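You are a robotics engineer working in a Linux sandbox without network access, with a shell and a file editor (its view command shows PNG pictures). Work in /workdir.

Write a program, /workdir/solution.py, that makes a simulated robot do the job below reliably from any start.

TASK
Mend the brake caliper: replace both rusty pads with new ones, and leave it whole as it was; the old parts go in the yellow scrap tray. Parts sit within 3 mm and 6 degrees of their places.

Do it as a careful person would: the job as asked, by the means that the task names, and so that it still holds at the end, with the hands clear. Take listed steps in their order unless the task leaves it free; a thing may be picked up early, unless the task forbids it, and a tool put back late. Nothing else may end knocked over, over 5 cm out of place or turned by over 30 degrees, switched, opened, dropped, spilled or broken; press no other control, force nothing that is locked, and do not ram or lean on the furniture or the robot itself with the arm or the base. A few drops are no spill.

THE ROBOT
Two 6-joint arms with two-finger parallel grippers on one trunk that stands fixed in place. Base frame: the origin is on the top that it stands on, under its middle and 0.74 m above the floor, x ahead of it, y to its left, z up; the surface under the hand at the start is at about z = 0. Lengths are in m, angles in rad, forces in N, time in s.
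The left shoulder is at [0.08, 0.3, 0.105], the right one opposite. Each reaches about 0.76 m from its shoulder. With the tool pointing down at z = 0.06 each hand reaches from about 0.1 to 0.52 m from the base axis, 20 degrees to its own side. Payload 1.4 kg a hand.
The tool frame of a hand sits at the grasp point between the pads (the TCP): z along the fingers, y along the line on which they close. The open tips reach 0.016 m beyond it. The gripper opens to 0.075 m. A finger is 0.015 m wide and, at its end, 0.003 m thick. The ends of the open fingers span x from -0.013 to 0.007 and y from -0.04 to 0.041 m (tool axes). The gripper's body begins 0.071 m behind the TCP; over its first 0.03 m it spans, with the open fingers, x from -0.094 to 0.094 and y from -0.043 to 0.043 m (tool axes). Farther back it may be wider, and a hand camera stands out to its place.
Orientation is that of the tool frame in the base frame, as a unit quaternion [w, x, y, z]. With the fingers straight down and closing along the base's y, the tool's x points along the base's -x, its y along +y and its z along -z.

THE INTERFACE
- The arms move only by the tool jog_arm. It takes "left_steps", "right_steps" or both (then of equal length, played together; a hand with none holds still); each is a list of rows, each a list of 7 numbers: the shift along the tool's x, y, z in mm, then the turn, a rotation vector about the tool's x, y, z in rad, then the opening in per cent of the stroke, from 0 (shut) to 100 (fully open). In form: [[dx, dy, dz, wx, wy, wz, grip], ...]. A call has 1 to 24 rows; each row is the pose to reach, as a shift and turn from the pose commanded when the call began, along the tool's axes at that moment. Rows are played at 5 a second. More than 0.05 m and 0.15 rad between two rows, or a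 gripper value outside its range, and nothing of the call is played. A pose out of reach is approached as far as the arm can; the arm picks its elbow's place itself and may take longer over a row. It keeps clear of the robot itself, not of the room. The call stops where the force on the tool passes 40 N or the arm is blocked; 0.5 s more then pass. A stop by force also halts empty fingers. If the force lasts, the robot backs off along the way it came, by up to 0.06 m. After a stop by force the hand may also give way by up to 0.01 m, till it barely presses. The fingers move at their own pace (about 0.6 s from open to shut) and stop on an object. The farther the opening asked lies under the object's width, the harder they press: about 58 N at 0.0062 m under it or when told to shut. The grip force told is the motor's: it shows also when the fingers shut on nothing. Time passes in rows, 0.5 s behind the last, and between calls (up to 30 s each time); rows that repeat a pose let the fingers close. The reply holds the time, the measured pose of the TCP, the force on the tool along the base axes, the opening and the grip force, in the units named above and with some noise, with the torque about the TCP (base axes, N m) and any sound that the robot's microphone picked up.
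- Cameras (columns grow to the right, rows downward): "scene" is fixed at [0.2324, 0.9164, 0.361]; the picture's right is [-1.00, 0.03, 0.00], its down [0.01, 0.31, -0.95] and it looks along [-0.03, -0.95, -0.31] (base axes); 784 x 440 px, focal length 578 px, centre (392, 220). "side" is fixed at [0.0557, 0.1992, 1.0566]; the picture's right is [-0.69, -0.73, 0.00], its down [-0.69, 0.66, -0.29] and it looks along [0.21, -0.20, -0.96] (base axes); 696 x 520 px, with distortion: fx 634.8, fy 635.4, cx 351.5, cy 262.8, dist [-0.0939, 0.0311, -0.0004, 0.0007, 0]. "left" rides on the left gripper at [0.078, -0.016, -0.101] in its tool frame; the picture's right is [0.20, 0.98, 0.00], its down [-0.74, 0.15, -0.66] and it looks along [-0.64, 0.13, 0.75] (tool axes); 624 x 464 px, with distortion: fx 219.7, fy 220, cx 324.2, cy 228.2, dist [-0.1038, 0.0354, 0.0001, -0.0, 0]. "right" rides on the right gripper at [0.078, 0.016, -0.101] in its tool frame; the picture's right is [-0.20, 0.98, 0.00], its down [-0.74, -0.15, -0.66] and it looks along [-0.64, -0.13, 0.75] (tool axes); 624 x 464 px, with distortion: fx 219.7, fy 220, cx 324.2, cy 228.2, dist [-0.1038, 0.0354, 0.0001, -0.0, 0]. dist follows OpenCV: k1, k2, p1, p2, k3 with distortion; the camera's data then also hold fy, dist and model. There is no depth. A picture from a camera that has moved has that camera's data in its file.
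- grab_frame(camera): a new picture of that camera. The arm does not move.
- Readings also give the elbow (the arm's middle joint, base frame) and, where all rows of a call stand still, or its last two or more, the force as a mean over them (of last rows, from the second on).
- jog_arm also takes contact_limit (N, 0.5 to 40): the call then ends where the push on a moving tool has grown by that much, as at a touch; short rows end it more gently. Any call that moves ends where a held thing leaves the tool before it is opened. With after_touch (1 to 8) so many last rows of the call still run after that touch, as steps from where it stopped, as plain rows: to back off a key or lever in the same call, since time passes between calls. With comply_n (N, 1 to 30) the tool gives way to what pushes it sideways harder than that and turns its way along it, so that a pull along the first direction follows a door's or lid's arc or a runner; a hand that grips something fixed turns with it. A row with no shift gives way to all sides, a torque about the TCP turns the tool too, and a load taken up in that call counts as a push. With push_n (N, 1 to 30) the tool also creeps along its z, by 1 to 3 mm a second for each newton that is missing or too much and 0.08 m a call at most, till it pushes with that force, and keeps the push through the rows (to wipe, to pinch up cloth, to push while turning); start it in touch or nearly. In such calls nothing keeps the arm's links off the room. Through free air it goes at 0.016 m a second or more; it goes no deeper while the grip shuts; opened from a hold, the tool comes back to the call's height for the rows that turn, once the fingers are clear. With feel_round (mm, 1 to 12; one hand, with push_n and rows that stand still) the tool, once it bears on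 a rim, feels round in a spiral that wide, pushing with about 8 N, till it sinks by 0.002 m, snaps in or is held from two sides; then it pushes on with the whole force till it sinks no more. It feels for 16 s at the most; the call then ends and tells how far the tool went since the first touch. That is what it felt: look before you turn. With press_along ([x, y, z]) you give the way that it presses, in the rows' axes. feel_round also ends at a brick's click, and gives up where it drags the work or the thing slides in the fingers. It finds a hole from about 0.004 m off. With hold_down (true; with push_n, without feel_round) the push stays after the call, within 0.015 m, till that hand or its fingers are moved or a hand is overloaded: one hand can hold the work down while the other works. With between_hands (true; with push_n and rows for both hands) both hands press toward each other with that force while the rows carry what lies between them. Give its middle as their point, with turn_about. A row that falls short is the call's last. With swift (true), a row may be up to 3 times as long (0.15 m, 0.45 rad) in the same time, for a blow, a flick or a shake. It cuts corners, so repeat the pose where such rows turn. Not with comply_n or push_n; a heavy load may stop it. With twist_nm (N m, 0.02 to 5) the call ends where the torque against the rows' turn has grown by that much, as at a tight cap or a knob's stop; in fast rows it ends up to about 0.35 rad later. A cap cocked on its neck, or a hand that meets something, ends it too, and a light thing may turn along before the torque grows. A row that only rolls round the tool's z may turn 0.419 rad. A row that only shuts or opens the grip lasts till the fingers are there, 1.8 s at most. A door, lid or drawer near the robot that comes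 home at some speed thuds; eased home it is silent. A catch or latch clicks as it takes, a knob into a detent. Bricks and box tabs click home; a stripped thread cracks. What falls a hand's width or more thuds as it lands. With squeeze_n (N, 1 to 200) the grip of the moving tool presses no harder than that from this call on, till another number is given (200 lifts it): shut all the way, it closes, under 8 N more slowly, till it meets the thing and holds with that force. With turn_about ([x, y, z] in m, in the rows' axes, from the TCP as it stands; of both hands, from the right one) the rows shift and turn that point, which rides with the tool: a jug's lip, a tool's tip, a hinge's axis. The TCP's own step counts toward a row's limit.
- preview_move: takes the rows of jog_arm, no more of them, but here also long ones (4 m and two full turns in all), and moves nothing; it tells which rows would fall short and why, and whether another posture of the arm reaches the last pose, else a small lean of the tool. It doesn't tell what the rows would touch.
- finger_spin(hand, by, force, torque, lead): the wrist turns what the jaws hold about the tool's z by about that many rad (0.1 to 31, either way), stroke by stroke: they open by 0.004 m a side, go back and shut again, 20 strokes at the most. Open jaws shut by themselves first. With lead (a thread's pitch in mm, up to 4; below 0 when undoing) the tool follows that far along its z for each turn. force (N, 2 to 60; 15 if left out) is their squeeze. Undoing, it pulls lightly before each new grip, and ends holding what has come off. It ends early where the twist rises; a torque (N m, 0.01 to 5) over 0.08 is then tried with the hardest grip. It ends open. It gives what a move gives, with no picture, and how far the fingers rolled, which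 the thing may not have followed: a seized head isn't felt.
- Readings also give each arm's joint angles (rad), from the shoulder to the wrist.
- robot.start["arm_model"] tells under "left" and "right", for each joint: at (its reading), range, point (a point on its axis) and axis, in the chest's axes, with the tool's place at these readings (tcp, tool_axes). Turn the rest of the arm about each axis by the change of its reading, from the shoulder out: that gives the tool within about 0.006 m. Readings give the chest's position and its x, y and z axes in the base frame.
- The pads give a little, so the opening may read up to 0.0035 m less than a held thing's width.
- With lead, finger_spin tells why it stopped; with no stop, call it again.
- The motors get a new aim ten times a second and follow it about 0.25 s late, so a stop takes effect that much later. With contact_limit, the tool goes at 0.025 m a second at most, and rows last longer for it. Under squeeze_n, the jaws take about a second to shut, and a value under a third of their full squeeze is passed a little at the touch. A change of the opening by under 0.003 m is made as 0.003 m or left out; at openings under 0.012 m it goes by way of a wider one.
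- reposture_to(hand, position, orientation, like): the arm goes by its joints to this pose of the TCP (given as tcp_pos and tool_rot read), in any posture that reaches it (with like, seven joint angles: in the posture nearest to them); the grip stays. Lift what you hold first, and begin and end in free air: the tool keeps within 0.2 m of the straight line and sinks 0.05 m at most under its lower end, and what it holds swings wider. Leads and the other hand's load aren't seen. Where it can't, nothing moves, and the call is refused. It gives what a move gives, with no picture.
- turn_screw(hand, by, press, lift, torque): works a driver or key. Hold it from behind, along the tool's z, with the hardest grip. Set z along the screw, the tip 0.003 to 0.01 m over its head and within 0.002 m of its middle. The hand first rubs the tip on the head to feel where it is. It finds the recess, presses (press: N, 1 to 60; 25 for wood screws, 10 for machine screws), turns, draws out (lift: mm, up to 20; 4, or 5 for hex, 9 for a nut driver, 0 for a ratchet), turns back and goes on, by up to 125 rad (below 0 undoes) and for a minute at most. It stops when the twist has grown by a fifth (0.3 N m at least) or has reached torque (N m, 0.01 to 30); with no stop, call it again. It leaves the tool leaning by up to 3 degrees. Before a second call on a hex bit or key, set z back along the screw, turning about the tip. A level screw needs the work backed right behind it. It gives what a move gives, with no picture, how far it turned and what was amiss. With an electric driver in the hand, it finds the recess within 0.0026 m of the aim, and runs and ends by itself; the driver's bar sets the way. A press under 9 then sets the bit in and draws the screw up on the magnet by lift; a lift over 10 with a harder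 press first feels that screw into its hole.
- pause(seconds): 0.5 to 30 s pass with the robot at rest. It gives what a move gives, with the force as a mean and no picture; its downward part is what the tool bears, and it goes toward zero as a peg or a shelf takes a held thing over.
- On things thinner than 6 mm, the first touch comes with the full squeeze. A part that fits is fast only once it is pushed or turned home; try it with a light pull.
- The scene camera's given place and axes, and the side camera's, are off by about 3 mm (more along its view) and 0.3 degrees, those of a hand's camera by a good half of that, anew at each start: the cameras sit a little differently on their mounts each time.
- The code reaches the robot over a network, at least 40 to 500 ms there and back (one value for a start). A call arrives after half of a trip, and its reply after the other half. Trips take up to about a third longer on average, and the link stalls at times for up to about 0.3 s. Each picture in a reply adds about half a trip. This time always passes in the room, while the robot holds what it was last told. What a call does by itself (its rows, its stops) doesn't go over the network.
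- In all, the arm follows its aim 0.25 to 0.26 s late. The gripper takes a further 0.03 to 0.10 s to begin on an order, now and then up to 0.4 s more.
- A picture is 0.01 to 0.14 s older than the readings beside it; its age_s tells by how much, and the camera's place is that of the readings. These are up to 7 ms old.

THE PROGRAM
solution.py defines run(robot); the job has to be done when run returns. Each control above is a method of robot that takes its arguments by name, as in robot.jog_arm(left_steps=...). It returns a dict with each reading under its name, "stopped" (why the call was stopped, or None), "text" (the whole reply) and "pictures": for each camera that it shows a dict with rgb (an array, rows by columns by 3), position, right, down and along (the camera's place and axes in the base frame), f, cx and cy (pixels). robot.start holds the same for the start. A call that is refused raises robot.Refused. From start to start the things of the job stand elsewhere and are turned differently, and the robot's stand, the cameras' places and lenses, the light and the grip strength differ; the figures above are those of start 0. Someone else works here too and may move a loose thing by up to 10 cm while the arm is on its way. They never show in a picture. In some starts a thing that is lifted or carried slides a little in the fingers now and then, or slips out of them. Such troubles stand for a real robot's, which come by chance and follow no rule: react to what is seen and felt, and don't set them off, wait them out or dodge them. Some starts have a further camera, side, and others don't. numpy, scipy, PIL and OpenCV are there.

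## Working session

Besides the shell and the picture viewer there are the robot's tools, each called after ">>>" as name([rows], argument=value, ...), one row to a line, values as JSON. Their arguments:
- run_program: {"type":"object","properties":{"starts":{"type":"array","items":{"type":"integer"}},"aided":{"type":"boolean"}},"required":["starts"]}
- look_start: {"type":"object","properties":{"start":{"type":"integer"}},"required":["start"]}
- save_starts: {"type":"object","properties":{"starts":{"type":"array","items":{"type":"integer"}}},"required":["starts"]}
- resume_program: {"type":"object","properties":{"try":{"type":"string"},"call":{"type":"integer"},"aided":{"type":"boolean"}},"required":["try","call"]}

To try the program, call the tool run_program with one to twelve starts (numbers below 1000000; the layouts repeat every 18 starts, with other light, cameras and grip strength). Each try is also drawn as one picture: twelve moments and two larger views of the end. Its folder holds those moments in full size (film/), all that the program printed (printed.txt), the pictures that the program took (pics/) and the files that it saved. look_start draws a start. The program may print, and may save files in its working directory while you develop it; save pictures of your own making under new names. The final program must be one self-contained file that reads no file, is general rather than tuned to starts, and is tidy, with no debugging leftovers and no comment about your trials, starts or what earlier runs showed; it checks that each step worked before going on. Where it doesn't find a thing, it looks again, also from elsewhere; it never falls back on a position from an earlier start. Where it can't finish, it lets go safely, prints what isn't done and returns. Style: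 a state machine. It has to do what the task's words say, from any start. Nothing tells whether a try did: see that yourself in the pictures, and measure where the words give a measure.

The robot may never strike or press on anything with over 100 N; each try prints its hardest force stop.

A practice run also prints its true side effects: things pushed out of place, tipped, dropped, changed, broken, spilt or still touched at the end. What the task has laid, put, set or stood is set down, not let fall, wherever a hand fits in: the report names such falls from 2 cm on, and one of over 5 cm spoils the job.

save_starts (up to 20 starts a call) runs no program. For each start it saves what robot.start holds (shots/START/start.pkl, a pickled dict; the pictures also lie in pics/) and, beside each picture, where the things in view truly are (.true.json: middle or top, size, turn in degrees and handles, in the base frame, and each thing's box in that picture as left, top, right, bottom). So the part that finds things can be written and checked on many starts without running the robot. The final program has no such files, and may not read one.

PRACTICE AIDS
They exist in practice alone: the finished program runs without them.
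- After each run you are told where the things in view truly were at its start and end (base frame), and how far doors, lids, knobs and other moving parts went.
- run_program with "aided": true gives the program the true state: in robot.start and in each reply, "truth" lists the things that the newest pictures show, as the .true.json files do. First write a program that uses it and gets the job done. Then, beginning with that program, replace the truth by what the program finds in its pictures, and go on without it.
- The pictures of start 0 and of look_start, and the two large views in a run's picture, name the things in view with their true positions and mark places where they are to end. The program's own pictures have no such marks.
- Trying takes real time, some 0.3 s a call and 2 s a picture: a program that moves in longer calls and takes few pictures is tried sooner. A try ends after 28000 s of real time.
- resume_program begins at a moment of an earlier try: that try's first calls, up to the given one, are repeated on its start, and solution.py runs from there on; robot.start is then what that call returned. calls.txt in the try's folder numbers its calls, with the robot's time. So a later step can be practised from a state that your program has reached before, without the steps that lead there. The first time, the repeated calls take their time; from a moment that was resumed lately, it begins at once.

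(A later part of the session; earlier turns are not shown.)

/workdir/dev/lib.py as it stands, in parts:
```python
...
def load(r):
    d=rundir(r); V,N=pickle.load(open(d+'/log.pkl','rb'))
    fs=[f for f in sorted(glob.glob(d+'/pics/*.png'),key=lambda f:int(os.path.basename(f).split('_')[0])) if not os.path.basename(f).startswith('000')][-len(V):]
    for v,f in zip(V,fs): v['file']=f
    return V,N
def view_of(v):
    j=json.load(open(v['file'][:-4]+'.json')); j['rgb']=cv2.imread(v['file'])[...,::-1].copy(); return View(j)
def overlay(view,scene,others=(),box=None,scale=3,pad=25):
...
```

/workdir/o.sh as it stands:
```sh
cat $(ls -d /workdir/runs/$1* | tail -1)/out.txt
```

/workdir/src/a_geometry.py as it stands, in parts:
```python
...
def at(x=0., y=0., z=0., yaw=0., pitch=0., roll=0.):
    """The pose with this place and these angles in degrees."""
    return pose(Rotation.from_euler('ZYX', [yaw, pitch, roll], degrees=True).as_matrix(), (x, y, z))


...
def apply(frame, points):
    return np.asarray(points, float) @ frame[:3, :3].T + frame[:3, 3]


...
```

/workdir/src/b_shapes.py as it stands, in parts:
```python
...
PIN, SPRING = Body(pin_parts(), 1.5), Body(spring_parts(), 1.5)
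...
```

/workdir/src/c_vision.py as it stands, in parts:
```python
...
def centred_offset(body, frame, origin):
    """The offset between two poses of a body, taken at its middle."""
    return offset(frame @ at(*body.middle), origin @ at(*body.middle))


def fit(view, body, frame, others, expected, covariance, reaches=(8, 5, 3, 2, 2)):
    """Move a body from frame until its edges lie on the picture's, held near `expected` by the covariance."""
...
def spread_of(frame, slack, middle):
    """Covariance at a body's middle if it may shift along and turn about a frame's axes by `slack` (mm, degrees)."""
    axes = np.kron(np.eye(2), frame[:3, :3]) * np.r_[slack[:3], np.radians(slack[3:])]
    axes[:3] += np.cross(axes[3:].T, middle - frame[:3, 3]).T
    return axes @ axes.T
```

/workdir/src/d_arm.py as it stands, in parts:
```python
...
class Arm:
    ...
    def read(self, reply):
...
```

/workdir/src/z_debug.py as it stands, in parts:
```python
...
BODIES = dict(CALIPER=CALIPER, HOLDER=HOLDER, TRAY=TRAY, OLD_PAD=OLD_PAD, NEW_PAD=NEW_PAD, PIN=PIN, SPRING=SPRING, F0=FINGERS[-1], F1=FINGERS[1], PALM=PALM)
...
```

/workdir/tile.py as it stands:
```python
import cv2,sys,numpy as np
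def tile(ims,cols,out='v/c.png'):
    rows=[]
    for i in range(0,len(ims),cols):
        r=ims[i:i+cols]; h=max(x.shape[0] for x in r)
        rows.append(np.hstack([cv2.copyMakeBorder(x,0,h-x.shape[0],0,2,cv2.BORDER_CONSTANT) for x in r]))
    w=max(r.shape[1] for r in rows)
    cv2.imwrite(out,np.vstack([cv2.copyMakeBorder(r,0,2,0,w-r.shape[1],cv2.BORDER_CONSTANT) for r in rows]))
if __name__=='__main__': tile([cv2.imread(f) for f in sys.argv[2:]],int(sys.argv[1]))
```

```bash
cd /workdir; sh o.sh | sed -n '/fetch_pad/,$p'
```

```text
== fetch_pad
  #38 n55 holder q0.73 n258 l0.69 [8.3 3.8 0.9 -0.2 -0.1 0.1] 
  #38 n56 new pad q0.92 n211 l0.78 [0.5 0.3 0.1 0.4 0.9 0.0] 
  #39 n57 holder q0.86 n289 l0.72 [0.3 -1.0 -0.2 -0.1 0.3 0.0] 
  #39 n58 new pad q0.90 n190 l0.87 [0.1 0.1 -0.0 -0.3 -0.4 0.1] 
  #40 n59 holder q0.86 n283 l0.79 [0.0 -0.3 -0.3 -0.1 0.3 -0.1] 
  #40 n60 new pad q0.97 n182 l0.89 [-0.0 0.1 0.0 0.0 0.1 0.1] 
grasp new pad 4.9 [-1.0 0.4 -0.2 0.1 -0.4 0.1]
  lift 12 [-0.7 -0.3 8.9 -0.2 0.1 0.2]
  lift 24 [-0.7 -0.3 21.3 -0.2 0.1 0.2]
  lift 36 [-0.6 -0.2 34.3 -0.2 0.0 0.2]
  #41 n61 new pad q0.88 n151 l0.89 [-0.1 -0.1 0.5 0.1 0.1 0.1] 
spot 23 [ 185. -200.] 15.0
  #42 n62 new pad q0.97 n166 l0.82 [0.2 0.0 0.3 -0.0 -0.2 -0.1] 
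bare 0.75 0.86
  lower 8 [-0.0 0.2 8.4 -0.1 0.2 -0.2]
  lower 6 [0.3 -0.1 6.3 -0.1 0.2 -0.1]
  lower 4 [0.8 0.6 4.0 0.0 0.1 -0.2]
  lower 2 [0.1 -0.1 1.8 -0.1 0.2 -0.1]
  lower 0 [0.5 0.2 0.7 -0.1 0.2 -0.0]
  lower -2 [0.6 -0.0 -0.5 -0.1 0.2 -0.2]
  lower -4 [0.4 -0.1 -0.8 -0.1 0.2 -0.2]
  #43 n63 new pad q0.94 n257 l0.79 [0.9 -0.1 -0.1 -0.0 0.2 -0.2] 
stood [([-119, -252, 33], -78.0, 0), ([-103, -148, 43], -126.0, 0)]
== choose
== fit_pad
  #44 n64 new pad q0.25 n60 l0.47 [-4.1 3.9 -0.8 0.2 -0.3 -2.4] BAD
  #44 n65 new pad q0.78 n180 l0.86 [-7.2 -6.5 1.2 -0.2 0.1 -2.9] 
  #45 n66 new pad q0.83 n206 l0.85 [0.8 -2.8 1.3 -0.2 -0.1 0.1] 
  #46 n67 new pad q0.85 n223 l0.82 [-0.2 -0.0 0.2 -0.0 -0.0 0.2] 
grasp new pad 4.9 [-0.2 -0.3 -0.2 -0.1 -0.0 -0.3]
  lift 12 [0.1 3.4 8.1 1.0 0.2 -0.0]
  #47 n68 new pad q0.77 n137 l0.85 [0.0 0.2 0.2 0.3 0.0 0.0] 
  #48 n69 caliper q0.65 n486 l0.77 [2.9 1.2 0.5 -0.0 -0.2 0.4] 
  #48 n70 new pad q0.79 n134 l0.79 [-0.1 0.8 -0.1 0.5 0.1 -0.0] 
  #49 n71 caliper q0.66 n476 l0.78 [-1.7 -2.2 0.8 -0.2 0.0 -0.3] 
  #49 n72 new pad q0.81 n135 l0.75 [-0.0 0.3 -0.1 0.2 0.0 -0.1] 
  #50 n73 caliper q0.66 n504 l0.85 [-0.5 -1.1 0.1 -0.1 0.0 -0.1] 
  #50 n74 new pad q0.79 n147 l0.79 [0.0 -0.7 0.3 -0.6 0.0 0.1] 
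  lower 44 [-1.3 1.5 44.5 0.1 0.3 0.0]
  lower 38 [-0.7 1.0 43.5 -0.4 -0.1 0.1]
seated new pad 43.52
  #51 n75 caliper q0.62 n467 l0.80 [1.2 0.8 -0.5 0.1 -0.0 0.2] 
  #51 n76 new pad q0.83 n177 l0.71 [0.2 -0.2 0.0 0.1 0.1 -0.0] 
seat error new pad [0.2 -0.2 0.0 0.1 0.1 -0.0]
fitted [([-14, 0, 63], -90.0, 0), ([-103, -148, 43], -126.0, 0)]
== choose
== fetch_pad
  #52 n77 holder q0.73 n327 l0.70 [-1.9 -2.2 0.9 0.0 0.1 0.1] 
  #52 n78 new pad q0.77 n217 l0.87 [0.0 0.0 0.0 0.2 0.3 -0.1] 
  #53 n79 holder q0.79 n328 l0.73 [-0.2 -0.0 0.1 -0.1 0.1 -0.1] 
  #53 n80 new pad q0.80 n176 l0.89 [0.1 0.0 0.0 -0.0 -0.1 -0.0] 
  #54 n81 holder q0.80 n321 l0.72 [0.1 -0.3 -0.1 -0.1 0.1 -0.0] 
  #54 n82 new pad q0.82 n177 l0.86 [-0.0 0.0 0.0 0.0 -0.0 0.1] 
grasp new pad 4.9 [0.1 0.2 0.0 0.2 0.0 -0.0]
  lift 12 [0.2 0.1 9.9 -0.2 0.0 0.1]
  lift 24 [0.0 0.4 21.7 -0.2 0.0 0.1]
  lift 36 [-0.2 0.8 34.3 -0.2 0.0 0.3]
  #55 n83 new pad q0.82 n146 l0.88 [-0.4 0.1 -0.1 0.2 0.3 0.1] 
spot 28 [ 320. -125.] -135.0
  #56 n84 new pad q0.99 n158 l0.74 [0.4 -0.7 -0.0 -0.7 -0.4 0.1] 
bare 0.78 0.97
  lower 8 [-0.6 0.2 8.9 -0.1 0.2 0.2]
  lower 6 [-0.4 0.1 6.4 -0.1 0.2 0.1]
  lower 4 [-0.8 -0.2 4.2 -0.2 0.3 0.0]
  lower 2 [-0.4 -0.0 2.4 -0.1 0.2 0.1]
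  lower 0 [-0.4 -0.1 0.1 -0.1 0.2 0.1]
  lower -2 [-0.4 0.1 -0.6 -0.1 0.2 0.1]
  lower -4 [-0.6 -0.0 -0.9 -0.1 0.2 0.1]
  #57 n85 new pad q0.96 n270 l0.72 [-1.1 0.3 0.1 -0.2 0.2 -0.2] 
stood [([-14, 0, 63], -90.0, 0), ([4, -181, 33], 132.0, 0)]
== choose
== fit_pad
  #58 n86 new pad q0.94 n230 l0.89 [1.6 -3.3 1.4 -0.1 -0.2 -2.4] 
  #59 n87 new pad q0.96 n223 l0.86 [1.4 0.5 0.4 -0.1 0.0 0.1] 
  #60 n88 new pad q0.86 n211 l0.85 [-0.9 0.9 -0.2 0.3 -0.3 0.2] 
grasp new pad 4.9 [0.9 -0.8 0.9 -0.3 0.2 -0.5]
  lift 12 [-1.6 2.1 10.3 0.7 0.7 -0.3]
  #61 n89 new pad q0.89 n152 l0.86 [-0.4 0.3 -0.6 -0.2 -0.1 -0.1] 
  #62 n90 caliper q0.69 n452 l0.82 [0.1 -0.7 0.3 -0.1 0.0 0.0] 
  #62 n91 new pad q0.70 n183 l0.77 [-0.1 0.4 0.1 0.1 0.1 0.0] 
  #63 n92 caliper q0.65 n410 l0.79 [0.4 -0.4 0.1 -0.1 0.0 0.0] 
  #63 n93 new pad q0.69 n180 l0.80 [-0.1 1.1 -0.2 0.7 0.0 0.0] 
  #64 n94 caliper q0.63 n396 l0.83 [0.3 0.2 -0.2 -0.0 0.0 0.1] 
  #64 n95 new pad q0.68 n180 l0.78 [-0.0 0.1 0.1 -0.0 -0.0 0.0] 
  lower 44 [-0.8 0.2 44.6 0.1 0.2 -0.2]
  lower 38 [-0.6 -0.2 38.7 -0.0 0.1 -0.1]
  lower 32 [-1.0 0.0 32.7 0.0 0.2 -0.2]
  lower 26 [-0.7 -0.1 27.6 -0.1 0.1 -0.2]
  lower 20 [-0.2 0.1 20.9 -0.0 0.1 -0.2]
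  lower 14 [-0.8 0.4 15.1 -0.0 0.1 -0.1]
  lower 8 [-0.8 1.0 8.6 -0.2 0.1 -0.1]
  lower 6 [-0.1 0.4 7.6 -0.0 0.1 -0.1]
  lower 4 [-0.6 1.0 3.9 -0.1 0.3 -0.1]
  lower 2 [-0.1 0.6 2.7 -0.0 0.3 -0.2]
  lower 0 [-0.7 0.4 0.7 -0.0 0.3 -0.2]
  lower -2 [-0.9 0.6 -0.4 -0.0 0.3 -0.2]
  lower -4 [-0.9 0.6 -0.8 -0.2 0.1 -0.1]
seated new pad -0.81
  #65 n96 caliper q0.69 n420 l0.78 [-0.3 0.0 -0.0 0.0 0.0 -0.1] 
  #65 n97 new pad q0.53 n192 l0.72 [0.2 -0.0 0.0 -0.0 0.1 0.1] 
seat error new pad [0.2 -0.0 0.0 -0.0 0.1 0.1]
fitted [([-14, 0, 63], -90.0, 0), ([14, 1, 63], 90.0, 0)]
== choose
== fit_spring
  #66 n98 spring q0.74 n267 l0.98 [1.9 1.1 0.1 -0.0 0.0 0.5] 
  #67 n99 spring q0.68 n226 l0.95 [2.6 -0.8 -0.4 0.1 -0.0 1.1] 
  #68 n100 spring q0.59 n158 l0.93 [0.1 0.1 -0.1 0.0 -0.0 -0.1] 
grasp spring 49.4 [0.6 0.3 -0.2 -0.1 -0.0 -0.0]
  lift 12 [0.3 0.9 11.4 -0.0 -0.0 0.0]
  #69 n101 spring q0.60 n159 l0.96 [-0.4 0.2 -0.2 0.8 1.5 0.0] 
  #70 n102 caliper q0.71 n472 l0.81 [0.0 0.1 0.1 -0.0 0.0 0.0] 
  #70 n103 spring q0.63 n154 l0.93 [-0.0 0.3 0.1 1.4 -0.1 -0.0] 
  #71 n104 caliper q0.69 n392 l0.82 [-0.5 -0.4 -0.0 -0.0 0.1 -0.1] 
  #71 n105 spring q0.63 n161 l0.94 [-0.1 0.0 0.0 0.1 -0.0 0.2] 
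  #72 n106 caliper q0.69 n371 l0.83 [0.4 0.3 0.1 -0.0 -0.0 0.1] 
  #72 n107 spring q0.66 n162 l0.92 [0.0 0.2 -0.1 0.3 -0.2 0.0] 
  lower 5 [-0.2 -0.0 5.5 -0.1 0.2 -0.0]
  lower 3 [-0.7 0.2 3.6 -0.1 0.4 -0.1]
  lower 1 [-0.7 0.5 2.6 -0.2 0.5 0.1]
  lower -1 [-1.6 -0.5 2.0 -0.3 0.7 0.0]
  lower -3 [-1.6 -0.9 1.5 -0.8 0.6 0.1]
seated spring 1.52
  #73 n108 caliper q0.75 n427 l0.74 [0.0 -0.0 0.0 0.0 0.0 0.0] 
  #73 n109 spring q0.54 n180 l0.84 [0.2 -0.0 0.0 2.1 0.5 -2.8] 
seat error spring [0.2 -0.0 0.0 2.1 0.5 -2.8]
fitted [([0, 3, 90], -93.0, 8)]
== choose
== push_pin
  #74 n110 caliper q0.74 n679 l0.84 [-0.3 -0.7 0.4 -0.0 -0.0 -0.2] 
  #74 n111 pin q0.69 n238 l0.79 [-0.4 0.8 0.1 0.0 0.1 -0.3] 
  #75 n112 caliper q0.72 n584 l0.83 [-0.5 -0.8 -0.0 -0.0 -0.0 -0.2] 
  #75 n113 pin q0.59 n169 l0.76 [0.1 0.5 -0.5 0.0 -0.3 -0.3] 
  #76 n114 caliper q0.75 n542 l0.83 [-0.2 -0.0 0.1 0.0 -0.0 -0.1] 
  #76 n115 pin q0.61 n176 l0.74 [-0.1 -0.3 -0.1 -0.0 -0.1 0.2] 
grasp pin 13.5 [-0.0 0.0 0.2 -0.1 -0.2 -0.0]
  slide 65 F0.0 [-1.2 1.6 -0.5 0.5 -0.1 -0.1] [-0.7, 0.4, 0.7]  [(66, 0, 86, -1.0, 0)]
  slide 61 F0.4 [0.2 1.2 -0.3 0.3 -0.2 0.1] [-1.3, 1.6, -0.1]  [(60, 0, 86, -1.0, 0)]
  slide 56 F0.3 [0.1 1.2 -0.3 0.2 -0.1 -0.0] [-1.0, 0.6, -0.3]  [(55, 0, 86, -1.0, 0)]
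  slide 50 F0.3 [-1.1 1.1 0.2 0.1 0.1 -0.0] [-1.3, 1.5, -0.3]  [(51, 0, 87, -1.0, 0)]
  slide 47 F0.7 [-3.1 1.6 0.3 0.2 0.9 -0.2] [-3.1, -1.7, 3.7]  [(50, 0, 87, -1.0, 0)]
  slide 45 F1.7 [-2.1 1.7 -0.1 0.3 0.7 0.0] [-3.2, 1.1, -0.6]  [(47, 1, 87, -1.0, 0)]
  slide 42 F2.4 [-2.1 1.7 0.1 0.4 0.8 0.1] [-3.8, 0.6, -1.3]  [(45, 0, 87, -1.0, 0)]
  slide 39 F3.2 [-2.8 2.2 -0.6 0.4 0.9 0.1] [-7.7, 0.1, 2.5]  [(43, 0, 87, -1.0, 1)]
  slide 37 F4.1 [-3.8 2.3 -0.0 0.4 1.4 -0.0] [-8.9, 1.7, 0.1]  [(42, 1, 87, -1.0, 0)]
  slide 36 F5.4 [-4.1 1.9 -0.1 0.5 1.7 0.2] [-10.9, 1.9, 1.4]  [(42, 0, 87, 0.0, 1)]
  slide 35 F6.7 [-4.0 2.0 -0.1 0.4 2.0 0.4] [-10.1, 3.4, 0.4]  [(42, 0, 86, 0.0, 1)]
  slide 35 F8.0 [-4.0 2.4 -0.1 0.1 2.1 0.4] [-12.7, -2.0, 4.8]  [(41, 0, 86, 0.0, 1)]
  slide 34 F9.4 [-2.6 2.3 0.3 0.1 2.0 0.8] [-11.8, 2.3, -0.9]  [(39, 0, 86, 0.0, 1)]
  slide 32 F10.3 [-0.8 2.1 0.1 -0.0 1.4 0.7] [-10.9, 0.5, 0.7]  [(35, 0, 87, 0.0, 1)]
  slide 28 F10.6 [0.8 2.3 0.2 0.1 1.2 0.7] [-11.2, 1.4, -2.3]  [(30, 0, 87, 0.0, 1)]
  slide 22 F10.4 [0.2 2.4 0.5 0.2 1.0 0.5] [-10.5, 2.1, -2.7]  [(24, 0, 87, 0.0, 1)]
  slide 17 F10.3 [0.5 2.4 0.7 0.1 1.1 0.5] [-10.6, 1.3, -2.1]  [(19, 0, 87, 0.0, 1)]
  slide 11 F10.2 [0.6 2.5 0.2 0.1 0.9 0.6] [-11.1, 1.6, -0.8]  [(13, 0, 87, 0.0, 1)]
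  slide 6 F10.1 [0.6 2.7 0.3 -0.0 0.8 0.7] [-10.6, -2.4, 3.9]  [(8, 0, 87, 0.0, 1)]
  slide 0 F9.9 [0.0 2.7 0.3 -0.1 0.8 0.6] [-10.9, 0.4, 1.2]  [(3, 0, 87, 0.0, 1)]
  slide -5 F9.9 [-1.9 2.9 0.3 -0.0 1.1 0.7] [-14.9, 2.5, 0.8] snap [(0, 0, 87, 0.0, 1)]
  slide -8 F10.5 [-4.0 3.1 0.4 -0.0 1.7 0.8] [-17.2, 3.1, 3.8]  [(0, 0, 87, 0.0, 1)]
  slide -8 F11.8 [-4.4 3.3 0.8 -0.1 1.9 0.6] [-17.8, 1.4, 2.1]  [(0, 0, 87, 0.0, 1)]
  slide -9 F13.2 [-4.3 3.6 0.8 0.1 1.9 0.8] [-20.9, 0.6, 5.4]  [(0, 0, 87, 0.0, 1)]
  slide -9 F14.5 [-4.3 3.5 1.0 -0.0 2.3 0.9] [-22.0, 3.0, 1.2]  [(0, 0, 87, 0.0, 1)]
  slide -10 F15.8 [-4.2 3.8 1.1 0.1 2.5 0.8] [-23.4, 2.7, 2.5]  [(0, 0, 87, 0.0, 1)]
  slide -10 F17.1 [-4.4 4.0 1.4 -0.1 3.1 0.9] [-20.6, -2.9, 6.0]  [(0, 0, 87, 0.0, 1)]
  slide -11 F18.5 [-4.4 4.1 1.3 -0.1 3.2 0.9] [-23.2, -2.2, 5.9]  [(0, 0, 87, 0.0, 1)]
  slide -11 F19.9 [-4.0 4.5 1.6 -0.6 3.3 0.8] [-26.7, -1.2, 4.3]  [(0, 0, 87, 0.0, 1)]
  slide -11 F21.1 [-4.2 4.5 1.7 -0.2 3.4 1.0] [-28.7, 1.5, 0.9]  [(0, 0, 87, 0.0, 1)]
  slide -12 F22.4 [-4.3 4.5 1.6 -0.1 3.3 1.0] [-29.0, 2.2, 3.4]  [(0, 0, 87, 0.0, 1)]
  slide -12 F23.8 [-3.9 4.7 1.8 -0.4 3.4 1.0] [-30.9, 1.5, 1.4]  [(0, 0, 87, 0.0, 1)]
  slide -12 F25.0 [-3.6 5.1 2.0 -0.3 3.4 1.1] [-31.8, 1.7, 1.9]  [(0, 0, 87, 0.0, 1)]
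  slide -12 F26.2 [-3.1 5.4 2.2 -0.2 3.5 1.4] [-34.8, 1.4, 0.6]  [(0, 0, 87, 0.0, 0)]
  slide -12 F27.2 [-2.8 5.2 2.2 -0.5 3.5 1.3] [-33.1, -1.9, 1.0]  [(0, 0, 87, 0.0, 0)]
  slide -12 F28.1 [-2.7 5.2 2.4 -0.7 3.4 1.2] [-32.5, -2.7, 4.6]  [(0, 0, 87, 0.0, 0)]
  slide -12 F28.9 [-2.5 5.1 2.6 -0.6 3.9 1.4] [-34.0, -1.1, 0.4]  [(0, 0, 87, 0.0, 0)]
  slide -12 F29.8 [-2.1 5.6 2.7 -0.8 3.8 1.3] [-32.4, -4.0, 4.5]  [(0, 0, 87, 0.0, 0)]
cpu 25.73 clock 494.4
```

```bash
cd /workdir; cat > ov2.py <<'EOF'
exec(open('/workdir/dev/lib.py').read())
V,N=load('011'); ims=[]
for k in (107,109,29):
    n=N[k]; v=view_of(V[n['view']]); B=BODIES[n['body']]
    ims.append(overlay(v,[(B,n['pose'])],[(BODIES[b],T) for b,T in n['others'] if b],scale=4,pad=18))
tile(ims,3)
EOF
python ov2.py
```

```text
(no output)
```

View /workdir/v/c.png

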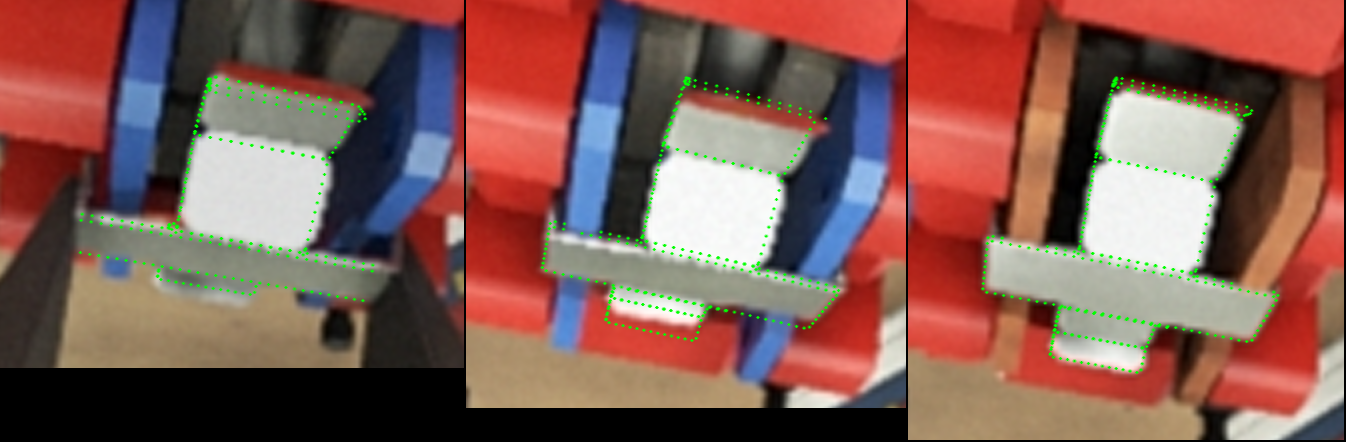

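```bash
cd /workdir; cat > dev/u1.py <<'EOF'
exec(open('/workdir/dev/lib.py').read())
V,N=load('011')
for k,n in enumerate(N):
    if n['name']!='spring': continue
    v=view_of(V[n['view']]); others=[(BODIES[b],T) for b,T in n['others'] if b]; T=n['pose']; c=apply(T,SPRING.middle); u=c/np.linalg.norm(c)
    out=[]
    for t in (-4,-2,0,2,4):
        S=at(*(u*t))@T
        r=fit(v,SPRING,S,others,S,spread_of(S,(3,3,3,5,3,3),c),(4,3,2,2,2))
        e=centred_offset(SPRING,r.pose,T); out.append(f'{r.quality:.2f} t{e[:3]@u:+.1f} r{np.degrees(e[3:]@T[:3,0]):+.1f}')
    print(k,n['place'],f"{n['q']:.2f}",' | '.join(out))
EOF
python dev/u1.py
```

```text
29 seated 0.78 0.83 t-2.9 r-0.0 | 0.82 t-0.9 r-0.4 | 0.77 t+0.3 r-0.3 | 0.76 t+1.7 r-0.7 | 0.72 t+3.2 r-1.3
31 seated 0.85 0.79 t-2.7 r+2.0 | 0.86 t-1.1 r+0.8 | 0.87 t-0.0 r+0.0 | 0.82 t+1.0 r-0.4 | 0.79 t+2.9 r-1.0
33 seated 0.82 0.81 t-2.6 r+1.5 | 0.82 t-1.0 r+0.6 | 0.81 t+0.0 r+0.0 | 0.79 t+0.9 r-0.3 | 0.72 t+2.8 r-0.9
34 held 0.75 0.79 t-3.1 r+1.5 | 0.77 t-1.7 r+0.8 | 0.75 t-0.5 r+0.2 | 0.76 t+1.3 r-0.4 | 0.63 t+4.0 r+0.5
35 held 0.50 0.44 t-3.1 r-0.9 | 0.51 t-1.6 r+0.6 | 0.55 t+0.0 r+1.4 | 0.66 t+2.7 r+2.5 | 0.66 t+4.4 r+1.8
36 table 0.72 0.56 t-3.5 r+1.0 | 0.71 t-0.7 r+0.8 | 0.72 t-0.1 r+0.3 | 0.68 t+1.2 r-0.0 | 0.69 t+3.8 r+0.1
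98 table 0.74 0.69 t-3.0 r+0.0 | 0.72 t-1.2 r+0.6 | 0.70 t-0.3 r+0.4 | 0.74 t+0.9 r+0.1 | 0.66 t+3.5 r-0.7
99 table 0.68 0.75 t-2.0 r+2.4 | 0.71 t-0.7 r+0.9 | 0.72 t+0.1 r+0.7 | 0.73 t+2.5 r+0.1 | 0.73 t+4.5 r-0.4
100 table 0.59 0.62 t-2.9 r+2.4 | 0.63 t-1.6 r+2.0 | 0.57 t+0.3 r-0.2 | 0.62 t+2.5 r-0.2 | 0.65 t+4.3 r-0.6
101 held 0.60 0.72 t-2.9 r+2.7 | 0.72 t-1.6 r+2.2 | 0.71 t+0.2 r+1.3 | 0.68 t+2.1 r+0.5 | 0.70 t+4.0 r-0.3
103 held 0.63 0.61 t-3.1 r+1.5 | 0.63 t-1.4 r+0.7 | 0.57 t-0.2 r+0.2 | 0.61 t+1.8 r-0.6 | 0.61 t+3.7 r-1.2
105 held 0.63 0.59 t-3.0 r+1.5 | 0.58 t-1.8 r+1.0 | 0.62 t-0.2 r+0.3 | 0.58 t+2.1 r-0.7 | 0.58 t+4.0 r-1.3
107 held 0.66 0.61 t-3.0 r+1.3 | 0.62 t-1.7 r+0.8 | 0.62 t-0.3 r+0.2 | 0.64 t+2.1 r-0.9 | 0.60 t+4.1 r-1.7
109 seated 0.54 0.79 t-2.9 r+4.4 | 0.79 t-2.0 r+4.1 | 0.75 t-0.8 r+3.7 | 0.61 t+1.8 r+1.7 | 0.57 t+3.3 r+0.8
```

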